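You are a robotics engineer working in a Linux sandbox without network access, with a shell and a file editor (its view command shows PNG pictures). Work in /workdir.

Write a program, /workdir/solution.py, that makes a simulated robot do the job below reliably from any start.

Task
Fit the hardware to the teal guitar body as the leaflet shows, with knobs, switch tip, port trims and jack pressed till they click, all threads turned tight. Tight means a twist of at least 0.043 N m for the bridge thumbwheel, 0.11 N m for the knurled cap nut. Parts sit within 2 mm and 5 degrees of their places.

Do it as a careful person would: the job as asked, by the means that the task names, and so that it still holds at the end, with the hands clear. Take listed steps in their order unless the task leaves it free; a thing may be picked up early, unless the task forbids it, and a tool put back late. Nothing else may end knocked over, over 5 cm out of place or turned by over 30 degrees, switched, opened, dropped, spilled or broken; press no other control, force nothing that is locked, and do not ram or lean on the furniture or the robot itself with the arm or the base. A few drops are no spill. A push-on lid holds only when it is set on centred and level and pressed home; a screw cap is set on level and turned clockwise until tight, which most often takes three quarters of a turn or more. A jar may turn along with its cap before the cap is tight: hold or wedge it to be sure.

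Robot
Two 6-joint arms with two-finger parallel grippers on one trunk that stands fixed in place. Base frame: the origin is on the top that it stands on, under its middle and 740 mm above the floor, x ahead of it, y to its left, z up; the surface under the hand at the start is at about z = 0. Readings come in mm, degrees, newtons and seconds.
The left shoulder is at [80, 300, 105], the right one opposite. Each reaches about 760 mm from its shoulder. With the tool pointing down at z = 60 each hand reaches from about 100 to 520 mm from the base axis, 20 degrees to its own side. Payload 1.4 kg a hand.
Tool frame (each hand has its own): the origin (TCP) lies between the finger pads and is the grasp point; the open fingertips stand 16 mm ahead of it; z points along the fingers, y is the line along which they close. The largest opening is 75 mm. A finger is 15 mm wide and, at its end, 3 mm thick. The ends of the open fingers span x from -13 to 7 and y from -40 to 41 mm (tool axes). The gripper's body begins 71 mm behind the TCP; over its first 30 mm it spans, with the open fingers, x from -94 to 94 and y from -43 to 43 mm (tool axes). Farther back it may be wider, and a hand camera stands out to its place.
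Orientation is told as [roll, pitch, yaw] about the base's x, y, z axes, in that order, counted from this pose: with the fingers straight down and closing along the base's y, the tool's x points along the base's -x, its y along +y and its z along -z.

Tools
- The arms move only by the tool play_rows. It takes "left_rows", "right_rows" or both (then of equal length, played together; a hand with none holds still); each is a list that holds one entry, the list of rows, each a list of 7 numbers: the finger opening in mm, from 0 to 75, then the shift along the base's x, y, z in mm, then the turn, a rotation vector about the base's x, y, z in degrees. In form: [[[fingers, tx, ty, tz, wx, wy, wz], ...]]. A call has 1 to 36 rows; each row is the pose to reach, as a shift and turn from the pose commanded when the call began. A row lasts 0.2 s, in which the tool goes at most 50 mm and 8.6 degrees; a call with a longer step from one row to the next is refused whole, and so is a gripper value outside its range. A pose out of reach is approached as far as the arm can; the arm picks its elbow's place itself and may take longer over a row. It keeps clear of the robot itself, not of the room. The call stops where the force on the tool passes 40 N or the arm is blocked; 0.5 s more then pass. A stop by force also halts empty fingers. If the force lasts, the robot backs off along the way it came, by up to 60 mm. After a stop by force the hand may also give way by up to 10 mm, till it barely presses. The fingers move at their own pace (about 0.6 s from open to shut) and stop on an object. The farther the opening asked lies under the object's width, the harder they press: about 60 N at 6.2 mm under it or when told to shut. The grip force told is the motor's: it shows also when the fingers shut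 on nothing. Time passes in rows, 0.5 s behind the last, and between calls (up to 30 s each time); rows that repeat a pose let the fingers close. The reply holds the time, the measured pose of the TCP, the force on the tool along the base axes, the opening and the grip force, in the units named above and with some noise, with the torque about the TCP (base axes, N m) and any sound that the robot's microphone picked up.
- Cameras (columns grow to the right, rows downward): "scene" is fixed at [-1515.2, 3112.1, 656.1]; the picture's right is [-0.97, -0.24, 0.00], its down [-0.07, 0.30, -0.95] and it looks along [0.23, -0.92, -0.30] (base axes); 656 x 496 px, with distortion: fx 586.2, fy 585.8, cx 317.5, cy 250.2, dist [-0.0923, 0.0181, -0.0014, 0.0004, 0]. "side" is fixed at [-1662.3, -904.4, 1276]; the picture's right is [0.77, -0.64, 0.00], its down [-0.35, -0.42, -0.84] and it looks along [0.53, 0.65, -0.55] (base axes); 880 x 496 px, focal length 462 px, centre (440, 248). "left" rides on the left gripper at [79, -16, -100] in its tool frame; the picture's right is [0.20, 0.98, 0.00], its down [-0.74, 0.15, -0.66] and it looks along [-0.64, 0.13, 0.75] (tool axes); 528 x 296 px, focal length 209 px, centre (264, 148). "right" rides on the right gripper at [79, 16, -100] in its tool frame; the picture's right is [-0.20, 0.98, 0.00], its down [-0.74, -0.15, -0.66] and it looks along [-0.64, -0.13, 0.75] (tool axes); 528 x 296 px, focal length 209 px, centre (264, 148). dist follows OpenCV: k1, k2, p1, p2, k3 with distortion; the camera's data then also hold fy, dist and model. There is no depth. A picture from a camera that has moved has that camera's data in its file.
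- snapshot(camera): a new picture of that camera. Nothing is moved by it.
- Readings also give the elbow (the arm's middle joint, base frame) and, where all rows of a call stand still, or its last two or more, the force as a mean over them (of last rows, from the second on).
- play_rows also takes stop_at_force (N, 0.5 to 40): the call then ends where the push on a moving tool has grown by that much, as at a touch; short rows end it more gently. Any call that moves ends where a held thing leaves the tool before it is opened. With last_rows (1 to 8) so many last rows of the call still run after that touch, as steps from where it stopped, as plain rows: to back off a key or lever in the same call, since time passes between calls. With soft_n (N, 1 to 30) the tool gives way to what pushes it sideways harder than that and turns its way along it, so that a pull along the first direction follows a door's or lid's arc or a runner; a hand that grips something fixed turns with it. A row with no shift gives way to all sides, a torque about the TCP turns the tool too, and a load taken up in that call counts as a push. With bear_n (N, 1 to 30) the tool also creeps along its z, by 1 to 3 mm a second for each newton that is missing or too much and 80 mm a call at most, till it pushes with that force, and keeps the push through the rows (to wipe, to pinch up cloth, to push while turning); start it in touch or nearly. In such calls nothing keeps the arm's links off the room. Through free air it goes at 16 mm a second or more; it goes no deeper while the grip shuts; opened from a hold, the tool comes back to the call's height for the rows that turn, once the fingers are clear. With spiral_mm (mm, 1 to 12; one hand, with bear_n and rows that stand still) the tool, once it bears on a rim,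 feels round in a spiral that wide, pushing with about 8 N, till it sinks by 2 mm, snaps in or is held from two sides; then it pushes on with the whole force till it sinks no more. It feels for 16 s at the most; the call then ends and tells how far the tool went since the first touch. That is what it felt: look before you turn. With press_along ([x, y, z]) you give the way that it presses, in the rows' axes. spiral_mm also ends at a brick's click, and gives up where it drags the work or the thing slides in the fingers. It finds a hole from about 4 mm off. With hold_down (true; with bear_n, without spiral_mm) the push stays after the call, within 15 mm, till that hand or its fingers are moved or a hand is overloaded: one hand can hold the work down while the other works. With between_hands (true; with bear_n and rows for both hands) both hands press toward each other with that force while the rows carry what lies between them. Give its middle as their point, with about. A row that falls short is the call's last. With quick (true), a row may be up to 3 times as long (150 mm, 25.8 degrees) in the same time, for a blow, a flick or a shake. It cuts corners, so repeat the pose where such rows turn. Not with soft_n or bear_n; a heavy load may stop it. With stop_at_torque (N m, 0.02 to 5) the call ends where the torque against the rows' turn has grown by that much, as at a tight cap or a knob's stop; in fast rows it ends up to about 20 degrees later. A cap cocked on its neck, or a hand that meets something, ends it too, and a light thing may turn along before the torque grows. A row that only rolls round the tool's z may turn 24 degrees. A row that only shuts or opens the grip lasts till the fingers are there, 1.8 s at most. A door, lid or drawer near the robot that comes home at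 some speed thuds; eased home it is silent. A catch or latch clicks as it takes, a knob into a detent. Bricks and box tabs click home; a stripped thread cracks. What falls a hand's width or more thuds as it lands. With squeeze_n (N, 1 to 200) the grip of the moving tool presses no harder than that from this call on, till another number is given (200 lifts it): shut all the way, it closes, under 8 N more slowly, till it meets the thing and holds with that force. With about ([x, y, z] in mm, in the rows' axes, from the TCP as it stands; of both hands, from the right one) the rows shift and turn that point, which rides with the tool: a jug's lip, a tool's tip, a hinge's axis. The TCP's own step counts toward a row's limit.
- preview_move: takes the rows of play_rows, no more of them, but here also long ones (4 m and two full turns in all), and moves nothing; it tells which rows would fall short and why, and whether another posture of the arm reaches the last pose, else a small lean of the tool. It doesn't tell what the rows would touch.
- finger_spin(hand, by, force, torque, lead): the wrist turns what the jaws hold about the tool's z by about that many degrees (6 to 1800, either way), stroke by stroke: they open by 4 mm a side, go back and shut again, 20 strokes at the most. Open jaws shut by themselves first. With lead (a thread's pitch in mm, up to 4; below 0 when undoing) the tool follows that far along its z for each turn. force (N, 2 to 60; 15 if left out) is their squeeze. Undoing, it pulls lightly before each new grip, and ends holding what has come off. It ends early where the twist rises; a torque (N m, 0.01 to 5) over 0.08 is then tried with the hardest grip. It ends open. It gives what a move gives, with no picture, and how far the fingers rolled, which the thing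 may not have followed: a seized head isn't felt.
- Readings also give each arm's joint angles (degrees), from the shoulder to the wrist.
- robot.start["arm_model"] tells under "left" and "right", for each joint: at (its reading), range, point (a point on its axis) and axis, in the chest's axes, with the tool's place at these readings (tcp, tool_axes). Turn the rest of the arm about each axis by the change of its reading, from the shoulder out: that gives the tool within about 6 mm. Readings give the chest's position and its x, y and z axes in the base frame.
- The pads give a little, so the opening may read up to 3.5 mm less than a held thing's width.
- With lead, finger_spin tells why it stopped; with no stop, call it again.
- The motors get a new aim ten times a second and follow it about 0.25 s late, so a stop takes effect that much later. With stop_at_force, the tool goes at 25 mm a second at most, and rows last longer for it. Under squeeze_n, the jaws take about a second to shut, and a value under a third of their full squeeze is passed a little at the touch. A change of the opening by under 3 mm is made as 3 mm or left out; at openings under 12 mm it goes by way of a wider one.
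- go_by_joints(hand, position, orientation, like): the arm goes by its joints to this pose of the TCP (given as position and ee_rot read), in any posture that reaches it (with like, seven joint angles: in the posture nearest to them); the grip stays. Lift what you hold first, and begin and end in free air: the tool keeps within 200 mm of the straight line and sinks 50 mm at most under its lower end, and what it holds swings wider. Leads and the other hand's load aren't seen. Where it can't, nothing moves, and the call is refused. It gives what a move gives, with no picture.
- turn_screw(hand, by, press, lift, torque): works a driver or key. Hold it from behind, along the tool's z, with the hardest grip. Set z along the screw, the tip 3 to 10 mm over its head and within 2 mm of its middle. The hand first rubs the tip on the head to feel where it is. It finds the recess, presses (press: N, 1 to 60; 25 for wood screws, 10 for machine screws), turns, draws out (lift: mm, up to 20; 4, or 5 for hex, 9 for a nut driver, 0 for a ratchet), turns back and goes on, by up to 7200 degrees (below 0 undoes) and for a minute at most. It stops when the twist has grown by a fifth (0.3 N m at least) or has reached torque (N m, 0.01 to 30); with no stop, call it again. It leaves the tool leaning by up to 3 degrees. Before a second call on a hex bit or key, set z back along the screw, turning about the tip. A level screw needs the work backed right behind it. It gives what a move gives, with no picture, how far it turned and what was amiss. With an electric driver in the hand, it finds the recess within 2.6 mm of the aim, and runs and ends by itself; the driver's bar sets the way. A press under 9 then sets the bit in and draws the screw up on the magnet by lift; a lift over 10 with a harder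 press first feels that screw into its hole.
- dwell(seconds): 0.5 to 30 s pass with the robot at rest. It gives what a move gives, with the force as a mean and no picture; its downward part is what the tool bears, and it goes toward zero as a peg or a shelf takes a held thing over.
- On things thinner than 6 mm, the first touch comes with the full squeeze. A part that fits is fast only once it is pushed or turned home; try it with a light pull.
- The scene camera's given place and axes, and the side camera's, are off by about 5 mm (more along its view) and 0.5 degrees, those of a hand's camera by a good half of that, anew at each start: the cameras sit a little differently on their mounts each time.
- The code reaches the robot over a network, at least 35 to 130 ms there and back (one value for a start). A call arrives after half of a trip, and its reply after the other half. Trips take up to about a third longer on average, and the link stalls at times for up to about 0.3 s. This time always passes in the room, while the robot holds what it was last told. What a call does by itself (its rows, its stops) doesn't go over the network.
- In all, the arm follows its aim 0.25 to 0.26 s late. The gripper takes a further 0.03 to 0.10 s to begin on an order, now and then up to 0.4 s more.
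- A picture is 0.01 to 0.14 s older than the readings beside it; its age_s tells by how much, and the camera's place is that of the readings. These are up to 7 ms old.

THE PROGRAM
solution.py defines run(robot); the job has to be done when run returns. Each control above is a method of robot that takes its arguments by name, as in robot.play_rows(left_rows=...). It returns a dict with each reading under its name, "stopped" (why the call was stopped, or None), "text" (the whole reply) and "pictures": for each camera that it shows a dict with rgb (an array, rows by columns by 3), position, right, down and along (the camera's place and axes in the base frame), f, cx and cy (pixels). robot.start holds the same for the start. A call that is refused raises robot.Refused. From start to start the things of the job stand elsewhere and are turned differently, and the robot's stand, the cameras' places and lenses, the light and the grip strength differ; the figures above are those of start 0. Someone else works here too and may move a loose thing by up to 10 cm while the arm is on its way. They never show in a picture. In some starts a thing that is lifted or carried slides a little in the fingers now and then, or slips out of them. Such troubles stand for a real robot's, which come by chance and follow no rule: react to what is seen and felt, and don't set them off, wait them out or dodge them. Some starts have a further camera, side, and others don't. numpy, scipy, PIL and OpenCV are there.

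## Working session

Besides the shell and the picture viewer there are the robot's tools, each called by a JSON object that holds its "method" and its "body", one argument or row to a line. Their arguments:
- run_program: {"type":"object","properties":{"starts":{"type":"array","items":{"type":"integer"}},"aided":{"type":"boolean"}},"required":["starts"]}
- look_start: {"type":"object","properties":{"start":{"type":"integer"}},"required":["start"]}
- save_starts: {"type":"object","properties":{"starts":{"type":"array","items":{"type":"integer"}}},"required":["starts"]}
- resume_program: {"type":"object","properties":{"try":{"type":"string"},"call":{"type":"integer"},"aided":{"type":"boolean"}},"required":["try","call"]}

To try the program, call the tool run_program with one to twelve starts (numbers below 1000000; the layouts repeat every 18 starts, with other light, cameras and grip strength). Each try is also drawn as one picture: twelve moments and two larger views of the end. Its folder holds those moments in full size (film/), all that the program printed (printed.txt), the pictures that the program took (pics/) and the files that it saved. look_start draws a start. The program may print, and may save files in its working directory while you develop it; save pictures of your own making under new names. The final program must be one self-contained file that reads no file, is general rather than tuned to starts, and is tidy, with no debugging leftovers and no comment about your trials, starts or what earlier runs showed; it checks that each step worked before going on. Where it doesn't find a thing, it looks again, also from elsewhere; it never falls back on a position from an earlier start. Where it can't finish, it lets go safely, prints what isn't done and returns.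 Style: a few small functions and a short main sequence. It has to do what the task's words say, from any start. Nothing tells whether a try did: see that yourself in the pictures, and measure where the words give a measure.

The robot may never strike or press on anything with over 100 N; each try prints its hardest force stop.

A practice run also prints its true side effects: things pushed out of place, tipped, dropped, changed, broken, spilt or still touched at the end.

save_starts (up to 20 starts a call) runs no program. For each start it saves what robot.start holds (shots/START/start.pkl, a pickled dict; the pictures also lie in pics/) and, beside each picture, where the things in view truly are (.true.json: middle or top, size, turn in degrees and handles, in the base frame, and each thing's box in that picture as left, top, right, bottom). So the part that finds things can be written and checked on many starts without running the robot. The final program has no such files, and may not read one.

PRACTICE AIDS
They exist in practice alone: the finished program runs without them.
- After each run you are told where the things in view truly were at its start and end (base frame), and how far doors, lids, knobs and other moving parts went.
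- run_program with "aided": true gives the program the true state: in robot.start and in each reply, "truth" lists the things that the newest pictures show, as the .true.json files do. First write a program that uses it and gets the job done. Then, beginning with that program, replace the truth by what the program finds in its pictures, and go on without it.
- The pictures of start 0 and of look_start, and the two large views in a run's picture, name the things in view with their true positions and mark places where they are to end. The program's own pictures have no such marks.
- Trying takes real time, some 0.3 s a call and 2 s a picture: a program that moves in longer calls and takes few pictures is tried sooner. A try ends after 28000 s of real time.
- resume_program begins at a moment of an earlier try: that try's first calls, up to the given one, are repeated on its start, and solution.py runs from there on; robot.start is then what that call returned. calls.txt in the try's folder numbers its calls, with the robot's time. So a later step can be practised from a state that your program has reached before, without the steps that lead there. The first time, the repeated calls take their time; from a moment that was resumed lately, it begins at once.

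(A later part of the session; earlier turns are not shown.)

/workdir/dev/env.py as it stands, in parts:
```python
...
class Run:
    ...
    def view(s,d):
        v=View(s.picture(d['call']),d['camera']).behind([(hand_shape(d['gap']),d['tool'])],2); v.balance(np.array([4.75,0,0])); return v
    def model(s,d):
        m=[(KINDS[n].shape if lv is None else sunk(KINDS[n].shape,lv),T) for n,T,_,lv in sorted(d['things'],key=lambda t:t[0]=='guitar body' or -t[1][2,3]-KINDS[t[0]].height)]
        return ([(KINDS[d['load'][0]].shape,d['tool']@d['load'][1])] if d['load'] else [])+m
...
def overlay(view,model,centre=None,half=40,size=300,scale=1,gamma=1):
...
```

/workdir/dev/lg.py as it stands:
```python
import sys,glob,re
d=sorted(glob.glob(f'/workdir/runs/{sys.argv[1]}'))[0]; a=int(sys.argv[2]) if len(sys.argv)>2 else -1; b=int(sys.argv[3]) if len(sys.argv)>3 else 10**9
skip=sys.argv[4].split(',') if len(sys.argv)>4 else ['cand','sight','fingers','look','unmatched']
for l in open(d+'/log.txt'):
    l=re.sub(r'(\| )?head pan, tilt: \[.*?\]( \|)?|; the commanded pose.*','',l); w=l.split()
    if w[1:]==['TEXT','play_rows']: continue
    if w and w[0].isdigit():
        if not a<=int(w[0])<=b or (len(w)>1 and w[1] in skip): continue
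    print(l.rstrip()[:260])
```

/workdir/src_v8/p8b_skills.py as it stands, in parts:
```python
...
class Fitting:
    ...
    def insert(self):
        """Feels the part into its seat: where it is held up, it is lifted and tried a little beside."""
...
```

View /workdir/runs/034_start127/film.png

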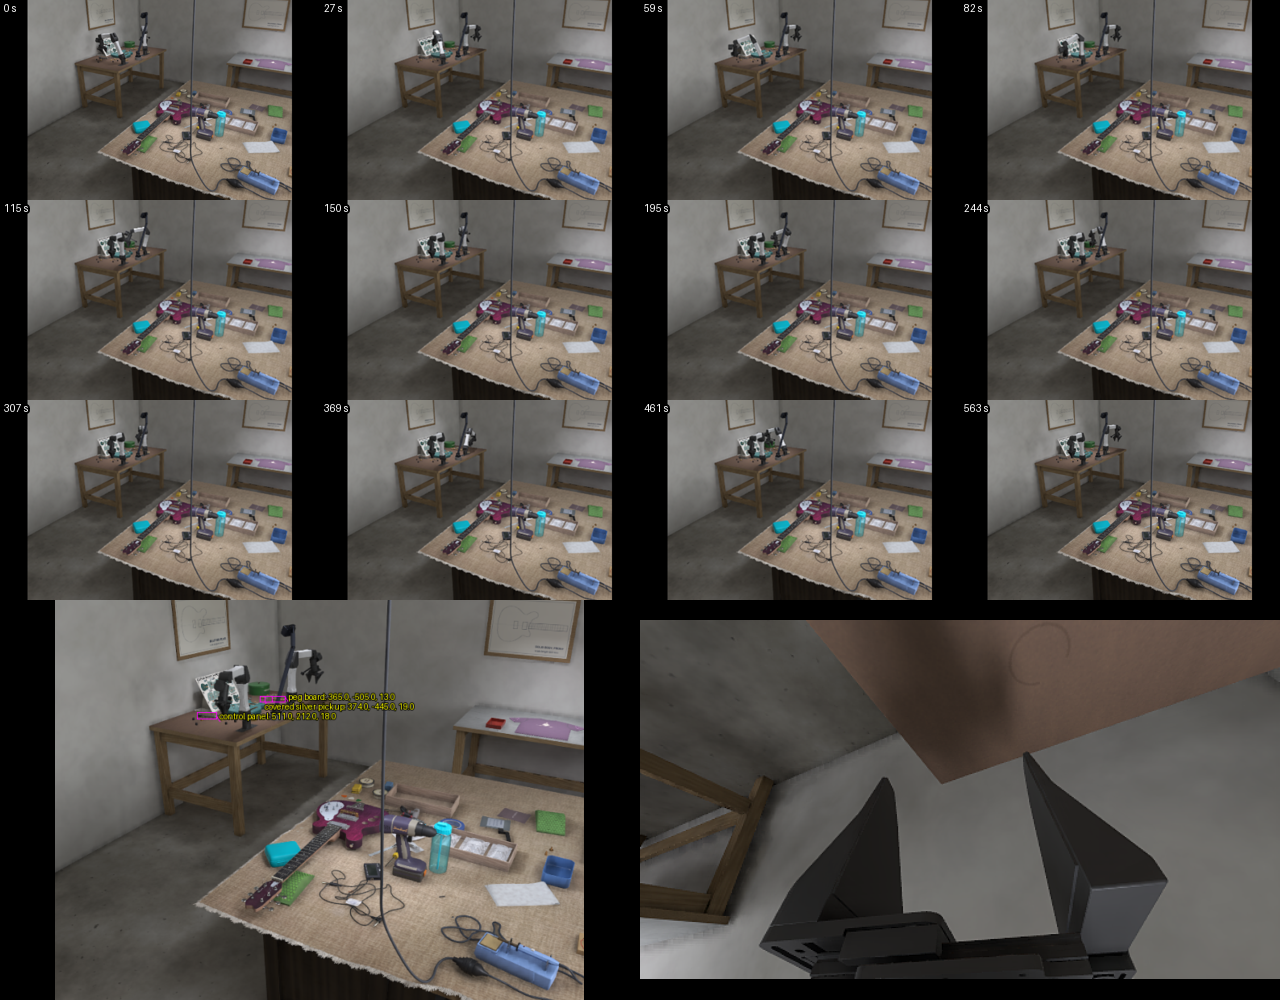

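```bash
cd /workdir; cat dev/ov.py; ls runs/034_start127/pics | tail -80 | tr '\n' ' '; python3 dev/lg.py 034_start127 163 232 push,cand,look,fingers,unmatched,load,line,new,gone 2>&1 | cut -c1-220 | grep -v "^[0-9]* sight [^s]" | head -170
```

```text
"""ov.py run:call:half ... : raw and overlaid crops about the held part"""
import sys; sys.path.insert(0,'/workdir/dev')
from env import *
ims=[]; runs={}
for a in sys.argv[1:]:
    r,c,half=a.split(':'); R=runs.setdefault(r,None) or Run(r); runs[r]=R
    d=[d for d in R.dumps if d['call']<=int(c)][-1]; v=R.view(d); m=R.model(d)
    centre=(d['tool']@d['load'][1])[:3,3] if d['load'] else carry(d['tool'],(0,0,30))
    for mm in (None,m):
        im=overlay(v,mm,centre,float(half),390,gamma=0.75); im=cv2.resize(im,(390,390)); cv2.putText(im,f"{r[-3:]} {d['call']}",(4,20),0,0.6,(255,0,255),2); ims.append(im)
ims+=[ims[0]*0]*(-len(ims)%4)
cv2.imwrite('/workdir/tmp/v.png',np.vstack([np.hstack(ims[k:k+4]) for k in range(0,len(ims),4)])[:,:,::-1])
199_right.json 199_right.png 202_right.json 202_right.png 204_right.json 204_right.png 206_right.json 206_right.png 208_right.json 208_right.png 211_right.json 211_right.png 213_right.json 213_right.png 221_right.json 221_right.png 231_right.json 231_right.png 233_right.json 233_right.png 237_right.json 237_right.png 239_right.json 239_right.png 246_right.json 246_right.png 253_right.json 253_right.png 255_right.json 255_right.png 257_right.json 257_right.png 259_right.json 259_right.png 262_right.json 262_right.png 264_right.json 264_right.png 266_right.json 266_right.png 272_right.json 272_right.png 275_right.json 275_right.png 281_right.json 281_right.png 283_right.json 283_right.png 290_right.json 290_right.png 292_right.json 292_right.png 298_right.json 298_right.png 300_right.json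 300_right.png 305_right.json 305_right.png 308_right.json 308_right.png 314_right.json 314_right.png 316_right.json 316_right.png 322_right.json 322_right.png 324_right.json 324_right.png 331_right.json 331_right.png 333_right.json 333_right.png 338_right.json 338_right.png 340_right.json 340_right.png 346_right.json 346_right.png 348_right.json 348_right.png 165 sight switch tip 0.84 388 1.66 [-0.94 0.36 0.27 0.04 0.28 -0.19]
165 judged silver pickup 180.0 0.79 [403.5 -396.5 24.6] 165.6 (0.60) 0.16
165 judged silver pickup 90.0 0.90 [397.4 -397.5 19.1] 90.0 (0.51) 0.15
165 judged silver pickup 90.0 0.90 [397.4 -397.5 19.1] 90.0 (0.51) 0.15
165 judged silver pickup 90.0 0.90 [375.6 -397.4 19.1] 90.0 (0.51) 0.15
165 judged silver pickup 90.0 0.90 [375.6 -397.4 19.1] 90.0 (0.52) 0.15
165 judged silver pickup 90.0 0.90 [375.6 -397.4 19.1] 90.0 (0.52) 0.15
165 judged silver pickup 90.0 0.90 [397.4 -397.5 19.1] 90.0 (0.51) 0.15
165 judged silver pickup 180.0 0.79 [403.0 -398.5 25.1] 165.2 (0.56) 0.15
167 sight switch tip 0.79 311 0.56 [0.04 0.34 -0.09 0.06 0.01 -0.00]
167 judged silver pickup 180.0 0.79 [402.2 -395.1 24.4] 164.6 (0.35 0.58) 0.24
167 judged silver pickup 90.0 0.90 [375.7 -399.8 19.1] 90.0 (0.40 0.54) 0.28
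167 judged silver pickup 90.0 0.90 [375.7 -399.8 19.1] 90.0 (0.40 0.54) 0.28
167 judged silver pickup 90.0 0.90 [397.5 -399.8 19.1] 90.0 (0.40 0.54) 0.28
167 judged silver pickup 90.0 0.90 [397.5 -399.8 19.1] 90.0 (0.40 0.54) 0.28
167 judged silver pickup 90.0 0.90 [397.5 -399.8 19.1] 90.0 (0.40 0.54) 0.28
167 judged silver pickup 90.0 0.90 [375.7 -393.8 19.1] 90.0 (0.45 0.47) 0.28
167 judged silver pickup 90.0 0.90 [375.7 -393.8 19.1] 90.0 (0.46 0.47) 0.28
167 judged silver pickup 90.0 0.90 [375.7 -393.8 19.1] 90.0 (0.46 0.47) 0.28
167 judged silver pickup 90.0 0.90 [397.5 -393.8 19.1] 90.0 (0.44 0.47) 0.28
167 judged silver pickup 90.0 0.90 [397.5 -393.8 19.1] 90.0 (0.45 0.47) 0.28
167 judged silver pickup 90.0 0.90 [397.5 -393.8 19.1] 90.0 (0.45 0.47) 0.28
167 judged silver pickup 90.0 0.79 [373.1 -397.2 21.9] 87.5 (0.51 0.51) 0.27
167 judged silver pickup 90.0 0.79 [394.4 -396.4 23.2] 92.4 (0.51 0.51) 0.27
169 sight switch tip 0.76 274 1.07 [-0.57 -0.50 0.12 0.08 -0.00 -0.03]
169 judged silver pickup 90.0 0.90 [397.3 -399.5 19.1] 90.0 (0.43 0.51 0.54) 0.45
169 judged silver pickup 90.0 0.90 [397.3 -399.5 19.1] 90.0 (0.43 0.51 0.54) 0.45
169 judged silver pickup 90.0 0.90 [375.5 -399.5 19.1] 90.0 (0.41 0.51 0.54) 0.44
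169 judged silver pickup 90.0 0.90 [375.5 -399.5 19.1] 90.0 (0.41 0.51 0.54) 0.44
169 judged silver pickup 90.0 0.90 [397.3 -399.5 19.1] 90.0 (0.44 0.51 0.54) 0.45
169 judged silver pickup 90.0 0.90 [375.5 -393.6 19.1] 90.0 (0.45 0.45 0.47) 0.41
169 judged silver pickup 90.0 0.90 [397.3 -393.6 19.1] 90.0 (0.45 0.45 0.47) 0.41
169 judged silver pickup 90.0 0.90 [397.3 -393.6 19.1] 90.0 (0.45 0.45 0.47) 0.41
169 judged silver pickup 90.0 0.90 [375.5 -393.6 19.1] 90.0 (0.45 0.45 0.47) 0.41
169 judged silver pickup 90.0 0.90 [375.5 -393.6 19.1] 90.0 (0.45 0.45 0.47) 0.41
169 judged silver pickup 90.0 0.90 [375.5 -393.6 19.1] 90.0 (0.45 0.45 0.47) 0.41
169 judged silver pickup 90.0 0.90 [397.3 -393.6 19.1] 90.0 (0.45 0.45 0.47) 0.41
169 judged silver pickup 90.0 0.79 [392.9 -395.8 24.7] 92.8 (0.44 0.46 0.47) 0.36
169 judged silver pickup 90.0 0.79 [392.9 -395.8 24.7] 92.8 (0.44 0.46 0.47) 0.36
171 sight switch tip 0.79 452 1.36 [-0.29 0.57 0.09 0.03 0.18 0.09]
171 judged silver pickup 90.0 0.90 [397.4 -399.1 19.1] 90.0 (0.37 0.49 0.51 0.53) 0.46
171 judged silver pickup 90.0 0.90 [397.4 -399.0 19.1] 90.0 (0.38 0.50 0.51 0.53) 0.46
171 judged silver pickup 90.0 0.90 [397.4 -399.0 19.1] 90.0 (0.38 0.50 0.51 0.53) 0.46
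171 judged silver pickup 90.0 0.90 [375.6 -398.8 19.1] 90.0 (0.38 0.48 0.51 0.53) 0.46
171 judged silver pickup 90.0 0.90 [375.6 -398.8 19.1] 90.0 (0.38 0.48 0.51 0.53) 0.46
171 judged silver pickup 90.0 0.90 [397.5 -392.9 19.1] 90.0 (0.44 0.45 0.47 0.47) 0.42
171 judged silver pickup 90.0 0.90 [375.6 -392.9 19.1] 90.0 (0.44 0.45 0.46 0.46) 0.41
171 judged silver pickup 90.0 0.90 [397.4 -392.9 19.1] 90.0 (0.45 0.45 0.46 0.47) 0.41
171 judged silver pickup 90.0 0.90 [397.4 -392.9 19.1] 90.0 (0.44 0.45 0.46 0.46) 0.41
171 judged silver pickup 90.0 0.90 [397.4 -392.9 19.1] 90.0 (0.44 0.45 0.46 0.46) 0.41
171 judged silver pickup 90.0 0.90 [375.6 -392.9 19.1] 90.0 (0.44 0.44 0.46 0.46) 0.41
171 judged silver pickup 90.0 0.90 [375.6 -392.9 19.1] 90.0 (0.44 0.44 0.46 0.46) 0.41
171 judged silver pickup 90.0 0.79 [371.7 -398.2 22.3] 86.7 (0.46 0.48 0.49 0.50) 0.39
171 judged silver pickup 90.0 0.79 [371.7 -398.2 22.3] 86.7 (0.46 0.48 0.49 0.50) 0.39
173 sight switch tip 0.80 241 1.18 [-0.30 -0.61 -0.37 0.11 0.05 -0.07]
173 judged silver pickup 90.0 0.90 [397.3 -399.7 19.1] 90.0 (0.37 0.40 0.52 0.54 0.63) 0.51
173 judged silver pickup 90.0 0.90 [397.3 -399.7 19.1] 90.0 (0.37 0.40 0.52 0.54 0.63) 0.51
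173 judged silver pickup 90.0 0.90 [397.3 -399.7 19.1] 90.0 (0.37 0.41 0.52 0.54 0.62) 0.50
173 judged silver pickup 90.0 0.90 [375.5 -399.7 19.1] 90.0 (0.37 0.40 0.51 0.54 0.63) 0.51
173 judged silver pickup 90.0 0.90 [375.5 -399.7 19.1] 90.0 (0.37 0.40 0.51 0.54 0.63) 0.51
173 judged silver pickup 90.0 0.90 [397.3 -394.2 19.1] 90.0 (0.45 0.45 0.46 0.47 0.55) 0.44
173 judged silver pickup 90.0 0.90 [397.3 -394.2 19.1] 90.0 (0.45 0.45 0.46 0.47 0.55) 0.44
173 judged silver pickup 90.0 0.90 [375.5 -394.2 19.1] 90.0 (0.45 0.46 0.46 0.47 0.54) 0.44
173 judged silver pickup 90.0 0.90 [397.3 -394.2 19.1] 90.0 (0.45 0.45 0.46 0.47 0.55) 0.44
173 judged silver pickup 90.0 0.90 [397.3 -394.2 19.1] 90.0 (0.45 0.45 0.46 0.47 0.55) 0.44
173 judged silver pickup 90.0 0.90 [375.5 -394.2 19.1] 90.0 (0.45 0.46 0.46 0.47 0.55) 0.44
173 judged silver pickup 90.0 0.90 [375.5 -394.2 19.1] 90.0 (0.45 0.46 0.46 0.47 0.55) 0.44
173 judged silver pickup 90.0 0.79 [372.1 -398.6 24.1] 86.7 (0.45 0.46 0.46 0.47 0.58) 0.40
173 judged silver pickup 90.0 0.79 [372.1 -398.6 24.1] 86.7 (0.45 0.46 0.46 0.47 0.58) 0.40
175 sight switch tip 0.82 317 1.72 [0.21 0.71 0.55 -0.12 0.02 0.10]
175 judged silver pickup 90.0 0.90 [398.0 -398.7 19.1] 90.0 (0.37 0.49 0.51 0.54 0.63 0.71) 0.56
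175 judged silver pickup 90.0 0.90 [398.0 -398.7 19.1] 90.0 (0.37 0.49 0.51 0.54 0.63 0.71) 0.56
175 judged silver pickup 90.0 0.90 [376.2 -398.7 19.1] 90.0 (0.38 0.48 0.51 0.54 0.62 0.71) 0.56
175 judged silver pickup 90.0 0.90 [376.2 -398.7 19.1] 90.0 (0.38 0.48 0.51 0.54 0.62 0.71) 0.56
175 judged silver pickup 90.0 0.90 [398.0 -398.7 19.1] 90.0 (0.38 0.49 0.51 0.54 0.63 0.71) 0.57
175 judged silver pickup 90.0 0.90 [376.2 -393.2 19.1] 90.0 (0.45 0.45 0.45 0.47 0.55 0.87) 0.57
175 judged silver pickup 90.0 0.90 [376.2 -393.2 19.1] 90.0 (0.45 0.45 0.45 0.47 0.55 0.86) 0.56
175 judged silver pickup 90.0 0.90 [398.0 -393.1 19.1] 90.0 (0.45 0.45 0.47 0.47 0.55 0.87) 0.57
175 judged silver pickup 90.0 0.90 [398.0 -393.1 19.1] 90.0 (0.45 0.45 0.47 0.47 0.55 0.87) 0.57
175 judged silver pickup 90.0 0.90 [376.2 -393.2 19.1] 90.0 (0.45 0.45 0.46 0.47 0.55 0.86) 0.56
175 judged silver pickup 90.0 0.90 [376.2 -393.2 19.1] 90.0 (0.45 0.45 0.46 0.47 0.55 0.86) 0.56
175 judged silver pickup 90.0 0.90 [398.0 -393.1 19.1] 90.0 (0.45 0.45 0.47 0.47 0.55 0.87) 0.57
175 judged silver pickup 90.0 0.79 [372.3 -398.3 27.8] 88.9 (0.01 0.03 0.07 0.09 0.54 0.92) 0.41
175 judged silver pickup 90.0 0.79 [393.5 -397.5 28.4] 89.9 (0.01 0.04 0.07 0.08 0.57 0.91) 0.41
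177 sight switch tip 0.80 563 1.21 [0.11 -0.16 -0.43 -0.31 -0.05 0.04]
177 judged silver pickup 90.0 0.90 [397.3 -393.6 19.1] 90.0 (0.44 0.45 0.46 0.47 0.54 0.63 0.87) 0.61
177 judged silver pickup 90.0 0.90 [397.3 -393.6 19.1] 90.0 (0.44 0.45 0.46 0.47 0.54 0.63 0.87) 0.61
177 judged silver pickup 90.0 0.90 [397.3 -393.6 19.1] 90.0 (0.44 0.45 0.46 0.47 0.54 0.63 0.87) 0.61
177 judged silver pickup 90.0 0.90 [375.5 -393.7 19.1] 90.0 (0.44 0.45 0.45 0.47 0.54 0.63 0.87) 0.61
177 judged silver pickup 90.0 0.90 [397.4 -397.0 19.1] 90.0 (0.41 0.46 0.49 0.50 0.58 0.63 0.86) 0.62
177 judged silver pickup 90.0 0.90 [397.4 -397.0 19.1] 90.0 (0.42 0.47 0.49 0.50 0.56 0.63 0.86) 0.61
177 judged silver pickup 90.0 0.90 [375.5 -393.7 19.1] 90.0 (0.41 0.45 0.45 0.48 0.54 0.63 0.87) 0.61
177 judged silver pickup 90.0 0.90 [397.3 -393.6 19.1] 90.0 (0.43 0.45 0.46 0.47 0.54 0.63 0.87) 0.61
177 judged silver pickup 90.0 0.90 [375.6 -397.1 19.1] 90.0 (0.42 0.47 0.49 0.50 0.56 0.63 0.86) 0.61
177 judged silver pickup 90.0 0.90 [375.6 -397.1 19.1] 90.0 (0.42 0.47 0.49 0.50 0.56 0.63 0.86) 0.61
177 judged silver pickup 90.0 0.90 [397.4 -397.0 19.1] 90.0 (0.41 0.47 0.49 0.50 0.55 0.63 0.86) 0.61
177 judged silver pickup 90.0 0.90 [397.4 -397.0 19.1] 90.0 (0.41 0.47 0.49 0.50 0.55 0.63 0.86) 0.61
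177 judged silver pickup 90.0 0.79 [368.5 -399.6 27.2] 88.5 (0.04 0.35 0.46 0.47 0.48 0.61 0.67) 0.46
177 judged silver pickup 90.0 0.79 [368.5 -399.6 27.2] 88.5 (0.04 0.35 0.46 0.47 0.48 0.61 0.67) 0.46
177 HUNT silver pickup 6 0.62 [397.4 -397.0 19.1] 90.0 90.0 True
177 PLAN silver pickup right 172.7 False 50.0 35.0 [397.4 -397.0 19.1] 75 90.0 5.00
179 sight switch tip 0.76 246 0.95 [0.59 -0.04 -0.36 0.23 -0.08 0.20]
179 sight silver pickup 0.80 143 5.06 [-6.59 2.83 3.27 -0.02 -0.38 0.02]
181 focus 0.74 105 [-1.14 0.73 0.42 -0.03 -0.00 0.11]
182 RELIEF silver pickup 0.08
182 RELIEF silver pickup 0.07
184 at grasp [0.44 -0.26 0.16 -0.07 -0.15 -0.04]
185 gripped 69.5 70 [-0.10 0.10 0.20]
189 sight switch tip 0.77 309 2.03 [-0.01 -0.78 1.14 0.12 0.00 0.04]
195 put down [246.9 -608.0 1.87] 5.00 [0.20 1.10 0.40]
196 PLAN silver pickup right 0.00 True 0.00 0.00 [249.8 -607.7 0.00] 51 0.00 0.00
198 sight switch tip 0.91 134 1.14 [1.01 -0.30 -1.02 -0.51 -0.00 0.06]
198 sight silver pickup 0.56 278 1.49 [1.95 1.07 1.51 0.31 0.30 -0.10]
200 focus 0.56 315 [-0.03 -0.03 0.44 -0.02 0.00 0.03]
201 RELIEF silver pickup 0.08
201 RELIEF silver pickup 0.08
201 PRINT Mishap: the silver pickup lies the other way up.
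201 PLAN silver pickup right 892.1 False 41.0 45.0 [251.9 -607.3 22.0] 75 180.0 94.0
203 sight switch tip 0.79 343 1.15 [-0.23 -0.67 0.18 0.08 0.08 -0.03]
203 sight silver pickup 1.00 148 2.24 [-0.94 -0.09 1.98 -0.11 -0.19 -0.09]
205 focus 1.00 179 [-0.41 0.38 0.25 0.00 -0.02 0.08]
206 RELIEF silver pickup 0.02
206 RELIEF silver pickup 0.03
207 at grasp [0.06 -0.71 0.07 -0.06 0.09 0.09]
208 gripped 69.5 70 [0.30 1.70 0.20]
212 sight switch tip 0.73 214 0.90 [0.36 -0.44 -0.27 0.23 -0.05 0.19]
215 put down [384.2 -396.0 21.5] 94.0 [1.00 0.70 -0.10]
218 sight switch tip 0.79 321 0.86 [-0.68 0.10 0.20 -0.17 0.15 -0.18]
218 judged silver pickup 90.0 0.90 [407.9 -417.6 19.1] 90.0 (0.37) 0.11
218 judged silver pickup 90.0 0.90 [407.9 -417.6 19.1] 90.0 (0.37) 0.11
218 judged silver pickup 90.0 0.90 [407.9 -417.6 19.1] 90.0 (0.37) 0.11
218 judged silver pickup 90.0 0.90 [429.7 -417.7 19.1] 90.0 (0.37) 0.11
218 judged silver pickup 90.0 0.90 [429.7 -417.7 19.1] 90.0 (0.37) 0.11
218 judged silver pickup 90.0 0.90 [429.8 -417.7 19.1] 90.0 (0.37) 0.11
218 judged silver pickup 90.0 0.79 [408.5 -415.8 19.0] 88.8 (0.38) 0.10
218 judged silver pickup 90.0 0.79 [408.5 -415.8 19.0] 88.8 (0.38) 0.10
220 sight switch tip 0.77 536 0.78 [-0.31 -0.40 -0.09 -0.06 0.03 -0.10]
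220 judged silver pickup 90.0 0.90 [429.7 -417.7 19.1] 90.0 (0.24 0.37) 0.18
220 judged silver pickup 90.0 0.90 [407.9 -417.6 19.1] 90.0 (0.24 0.37) 0.18
220 judged silver pickup 90.0 0.90 [407.9 -417.6 19.1] 90.0 (0.24 0.37) 0.18
220 judged silver pickup 90.0 0.90 [407.9 -417.6 19.1] 90.0 (0.24 0.36) 0.18
220 judged silver pickup 90.0 0.90 [429.7 -417.8 19.1] 90.0 (0.24 0.36) 0.18
220 judged silver pickup 90.0 0.90 [429.7 -417.8 19.1] 90.0 (0.24 0.36) 0.18
220 judged silver pickup 90.0 0.90 [385.5 -397.4 19.1] 90.0 (0.61 0.68) 0.39
220 judged silver pickup 90.0 0.90 [385.5 -397.4 19.1] 90.0 (0.61 0.68) 0.39
220 judged silver pickup 90.0 0.90 [385.5 -397.4 19.1] 90.0 (0.61 0.68) 0.39
220 judged silver pickup 90.0 0.90 [407.3 -397.5 19.1] 90.0 (0.61 0.64) 0.38
220 judged silver pickup 90.0 0.90 [407.3 -397.5 19.1] 90.0 (0.61 0.64) 0.38
220 judged silver pickup 90.0 0.90 [407.3 -397.5 19.1] 90.0 (0.61 0.64) 0.38
220 judged silver pickup 90.0 0.79 [382.1 -390.5 25.1] 88.6 (0.55 0.70) 0.33
220 judged silver pickup 90.0 0.79 [382.1 -390.5 25.1] 88.6 (0.55 0.70) 0.33
222 sight switch tip 0.77 431 1.35 [-0.46 0.71 0.34 -0.17 0.17 -0.26]
222 judged silver pickup 90.0 0.90 [385.5 -396.9 19.1] 90.0 (0.52 0.61 0.68) 0.54
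222 judged silver pickup 90.0 0.90 [385.5 -396.9 19.1] 90.0 (0.52 0.61 0.68) 0.54
222 judged silver pickup 90.0 0.90 [385.5 -396.9 19.1] 90.0 (0.52 0.61 0.68) 0.55
222 judged silver pickup 90.0 0.90 [407.3 -397.0 19.1] 90.0 (0.52 0.61 0.64) 0.53
222 judged silver pickup 90.0 0.90 [407.3 -397.0 19.1] 90.0 (0.52 0.61 0.64) 0.53
222 judged silver pickup 90.0 0.90 [407.3 -397.0 19.1] 90.0 (0.52 0.61 0.64) 0.53
222 judged silver pickup 90.0 0.90 [385.5 -396.9 19.1] 90.0 (0.52 0.61 0.68) 0.55
222 judged silver pickup 90.0 0.90 [407.3 -397.0 19.1] 90.0 (0.52 0.61 0.64) 0.53
222 judged silver pickup 90.0 0.90 [385.5 -396.9 19.1] 90.0 (0.52 0.61 0.68) 0.54
222 judged silver pickup 90.0 0.90 [385.5 -396.9 19.1] 90.0 (0.52 0.61 0.68) 0.54
222 judged silver pickup 90.0 0.90 [407.3 -397.0 19.1] 90.0 (0.52 0.61 0.64) 0.53
222 judged silver pickup 90.0 0.90 [407.3 -397.0 19.1] 90.0 (0.52 0.61 0.64) 0.53
222 judged silver pickup 90.0 0.79 [404.7 -393.6 22.9] 93.0 (0.53 0.59 0.60) 0.45
222 judged silver pickup 90.0 0.79 [406.5 -394.3 21.6] 93.6 (0.49 0.57 0.59) 0.44
224 sight switch tip 0.72 371 1.15 [0.74 -0.22 -0.54 -0.28 0.01 0.05]
224 judged silver pickup 90.0 0.90 [385.9 -398.5 19.1] 90.0 (0.52 0.56 0.62 0.68) 0.56
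224 judged silver pickup 90.0 0.90 [385.9 -398.5 19.1] 90.0 (0.52 0.56 0.64 0.68) 0.56
224 judged silver pickup 90.0 0.90 [385.9 -398.5 19.1] 90.0 (0.52 0.56 0.62 0.68) 0.56
```

```bash
cd /workdir; cat dev/env.py; cat > dev/o2.py <<'E'
"""o2.py run kind half calls... : raw and overlaid crops about a kind"""
import sys; sys.path.insert(0,'/workdir/dev')
from env import *
R=Run(sys.argv[1]); half=float(sys.argv[3]); ims=[]
centre=np.array(eval(sys.argv[2]),float)
for c in sys.argv[4:]:
    d=[d for d in R.dumps if d['call']<=int(c)][-1]; v=R.view(d); m=R.model(d)
    for mm in (None,):
        im=overlay(v,mm,centre,half,390,gamma=0.8); im=cv2.resize(im,(390,390)); cv2.putText(im,f"{d['call']}",(4,20),0,0.6,(255,0,255),2); ims.append(im)
ims+=[ims[0]*0]*(-len(ims)%4)
cv2.imwrite('/workdir/tmp/v.png',np.vstack([np.hstack(ims[k:k+4]) for k in range(0,len(ims),4)])[:,:,::-1])
E
python3 dev/o2.py 034_start127 "(390,-397,19)" 70 165 167 169 171 173 175 177 179 181 220 222 224 226 228 230 238
```

```text
"""offline environment: execs the sources with the dev wrapper"""
import sys,glob,pickle,os,time
sys.path.insert(0,'/workdir/dev')
for _f in sorted(glob.glob(os.environ.get('SRC','/workdir/src')+'/p*.py')): exec(compile(open(_f).read(),_f,'exec'))
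RESUME_FILE,RESUME_CALL=None,0
exec(compile(open('/workdir/dev/wrap.py').read(),'/workdir/dev/wrap.py','exec'))
from util import mont
import builtins
np.set_printoptions(precision=2,suppress=True,linewidth=220)
KINDS={k.name:k for k in list(globals().values()) if isinstance(k,Kind)}
TXT=_TXT
def rundir(run): return sorted(glob.glob(f'/workdir/runs/{run}*' if '_' not in run else f'/workdir/runs/{run}'))[0]
class Run:
    def __init__(s,run):
        s.dir=rundir(run); s.base,s.log,s.dumps=pickle.load(open(s.dir+'/log.pkl','rb'))
    def reply(s,call): return s.log[call-s.base][2]
    def picture(s,call,cam=None):
        r=s.reply(call); cam=cam or list(r['pictures'])[0]; p=dict(r['pictures'][cam])
        if not hasattr(s,'files'):
            fs=sorted(glob.glob(f'{s.dir}/pics/*_left.png')+glob.glob(f'{s.dir}/pics/*_right.png'),key=lambda f:int(os.path.basename(f).split('_')[0]))
            s.files=dict(zip([i+s.base for i,l in enumerate(s.log) if l[0]=='snapshot'][::-1],fs[::-1]))
        f=[s.files.get(call,f'{s.dir}/pics/000_{cam}.png')]
        p['rgb']=np.ascontiguousarray(cv2.imread(f[0])[:,:,::-1]); return p
    def dump(s,call): return [d for d in s.dumps if d['call']==call][-1]
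    def view(s,d):
        v=View(s.picture(d['call']),d['camera']).behind([(hand_shape(d['gap']),d['tool'])],2); v.balance(np.array([4.75,0,0])); return v
    def model(s,d):
        m=[(KINDS[n].shape if lv is None else sunk(KINDS[n].shape,lv),T) for n,T,_,lv in sorted(d['things'],key=lambda t:t[0]=='guitar body' or -t[1][2,3]-KINDS[t[0]].height)]
        return ([(KINDS[d['load'][0]].shape,d['tool']@d['load'][1])] if d['load'] else [])+m
    def cell(s,call=None):
        f=sorted(glob.glob(s.dir+'/ck*.pkl'))[-1] if call is None else f'{s.dir}/ck{call:04d}.pkl'
        return restore(f,None)
class Fake:
    """ideal kinematic robot; pictures from a given run's start"""
    class Refused(Exception): pass
    def __init__(s,start): s.start=start; s.r=dict(start)
    def play_rows(s,**k):
        for h in SHOULDERS:
            if h+'_rows' in k:
                T0=read_pose(s.r,h); last=T0; assert len(k[h+'_rows'][0])<=36
                for row in k[h+'_rows'][0]:
                    T=stepped(T0,np.array(row[1:])); d=step_to(last,T); last=T
                    assert norm(d[:3])<50 and norm(d[3:])<8.6,d
                s.r=dict(s.r); s.r[h+'_position']=T[:3,3]; s.r[h+'_ee_rot']=Rotation.from_matrix((T@inv(DOWN))[:3,:3]).as_euler('xyz',degrees=True); s.r[h+'_finger_gap']=row[0]
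        s.r['stopped']=None; return s.r
    def snapshot(s,camera): return s.start
class Replay:
    class Refused(Exception): pass
    def __init__(s,R,at=None):
        s.R=R; s.i=R.base if at is None else at
        s.start=dict(R.reply(s.i)); s.start['pictures']={c:R.picture(s.i,c) for c in s.start['pictures'] if c in SHOULDERS}
        _STATE['base']=s.i; _LOG[:]=[None]
    def __getattr__(s,name):
        def call(**k):
            s.i+=1; _LOG.append(None)
            if s.i-s.R.base>=len(s.R.log): raise EOFError
            n,kk,r=s.R.log[s.i-s.R.base]; assert n==name,(s.i,n,name)
            r=dict(r); r['pictures']={c:s.R.picture(s.i,c) for c in r['pictures']}; return r
        return call
def overlay(view,model,centre=None,half=40,size=300,scale=1,gamma=1):
    im=(255*(np.clip(view.rgb,0,255)/255)**gamma).astype(np.uint8)
    if centre is None: x0,y0,x1,y1=0,0,im.shape[1],im.shape[0]
    else:
        c=view.project(np.array(centre,float)); hp=max(int(half*view.f/max(view.depth(centre),30)),6); scale=size/(2*hp)
        x0,y0=int(c[0])-hp,int(c[1])-hp;x1,y1=x0+2*hp,y0+2*hp
    M=np.array([[scale,0,-(x0-0.5)*scale-0.5],[0,scale,-(y0-0.5)*scale-0.5]])
    out=cv2.warpAffine(im,M,(int(round((x1-x0)*scale)),int(round((y1-y0)*scale))),flags=cv2.INTER_CUBIC)
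    if model:
        P,px,N,t=view.edges(model,spacing=max(5/scale,0.8))
        for (u,v),tt in zip(px,t): cv2.circle(out,(int((u-x0)*scale*8-4),int((v-y0)*scale*8-4)),5,[(255,0,255),(255,0,0),(0,255,0),(0,128,255),(255,255,0),(0,255,255)][tt],-1,cv2.LINE_AA,3)
    return out
SHORT={'open black pickup':'black pickup','covered silver pickup':'silver pickup','pickup ring':'pickup ring','gold bridge':'bridge','silver tailpiece':'tailpiece','control panel':'control panel','black knob':'knob','bridge thumbwheel':'thumbwheel','knurled cap nut':'cap nut','amber switch tip':'switch tip','jack socket':'jack','large port trim':'large port trim','small port trim':'small port trim','teal guitar body':'guitar body','peg board':'peg board'}
def truth_of(R,upto=10**9):
    out=[]
    for i,(n,k,r) in enumerate(R.log[:upto]):
        for t in r.get('truth') or []:
            if t['name'] in SHORT and 'centre' in t and not any(u['k']==SHORT[t['name']] and norm(np.subtract(u['centre'],t['centre']))<6 for u in out): out.append(dict(t,k=SHORT[t['name']]))
    return out
def reprocess(R,upto=10**9,each=None):
    rp=Replay(R); cell=Cell(rp); TXT.clear()
    for i,(n,k,r) in enumerate(R.log[:upto]):
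        if n=='play_rows':
            for a in cell.arms:
                if a.name+'_rows' in k:
                    T0=a.reading
                    for row in k[a.name+'_rows'][0][:-2]: a.went_by(solve_joints(inv(a.gauge.shoulder)@stepped(T0,np.array(row[1:]))))
                    a.take(r)
        if n=='snapshot':
            a=[a for a in cell.arms if a.name==k['camera']][0]; rp.i=i-1; _LOG[:]=[None]*i
            v,seen=cell.look(a)
            if each: each(i,cell,a,v)
    return cell
def compare(cell,truth):
    P=[];Q=[];out=[]
    def mid(t): return carry(t.pose,(8,-10.5,0) if t.kind is BODY else (0,0,t.kind.height/2))[:2]
    for t in cell.scene.things:
        c=[u for u in truth if u['k']==t.kind.name and norm(mid(t)-u['centre'][:2])<45]
        if c: u=min(c,key=lambda u:norm(mid(t)-u['centre'][:2])); P.append(mid(t));Q.append(u['centre'][:2]);out.append(u)
        else: print('   FALSE',t.kind.name,mid(t))
    print('   missing',[(u['k'],u['centre'][:2]) for u in truth if not any(u is o for o in out)])
    P,Q=np.array(P),np.array(Q); A=cv2.estimateAffinePartial2D(P,Q,method=cv2.LMEDS)[0]; s=np.hypot(A[0,0],A[0,1]); e=norm(P@A[:,:2].T+A[:,2]-Q)
    print('   found',len(P),'of',len(truth),'shift',(Q-P).mean(0),'scale %.4f yaw %.2f'%(s,np.degrees(np.arctan2(A[1,0],A[0,0]))),'err med %.1f max %.1f'%(np.median(e),e.max()),out[e.argmax()]['k'])
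__all__=[k for k in globals() if not k.startswith("__")]
def replay_from(run,ck,hook=None):
    """restores a checkpoint and replays the logged replies through resumed()-like code"""
    R=Run(run); rp=Replay(R,ck); cell=restore(f'{R.dir}/ck{ck:04d}.pkl',rp); _STATE['base']=ck; _LOG[:]=[None]
    return R,rp,cell
__all__=[k for k in globals() if not k.startswith("__")]
```

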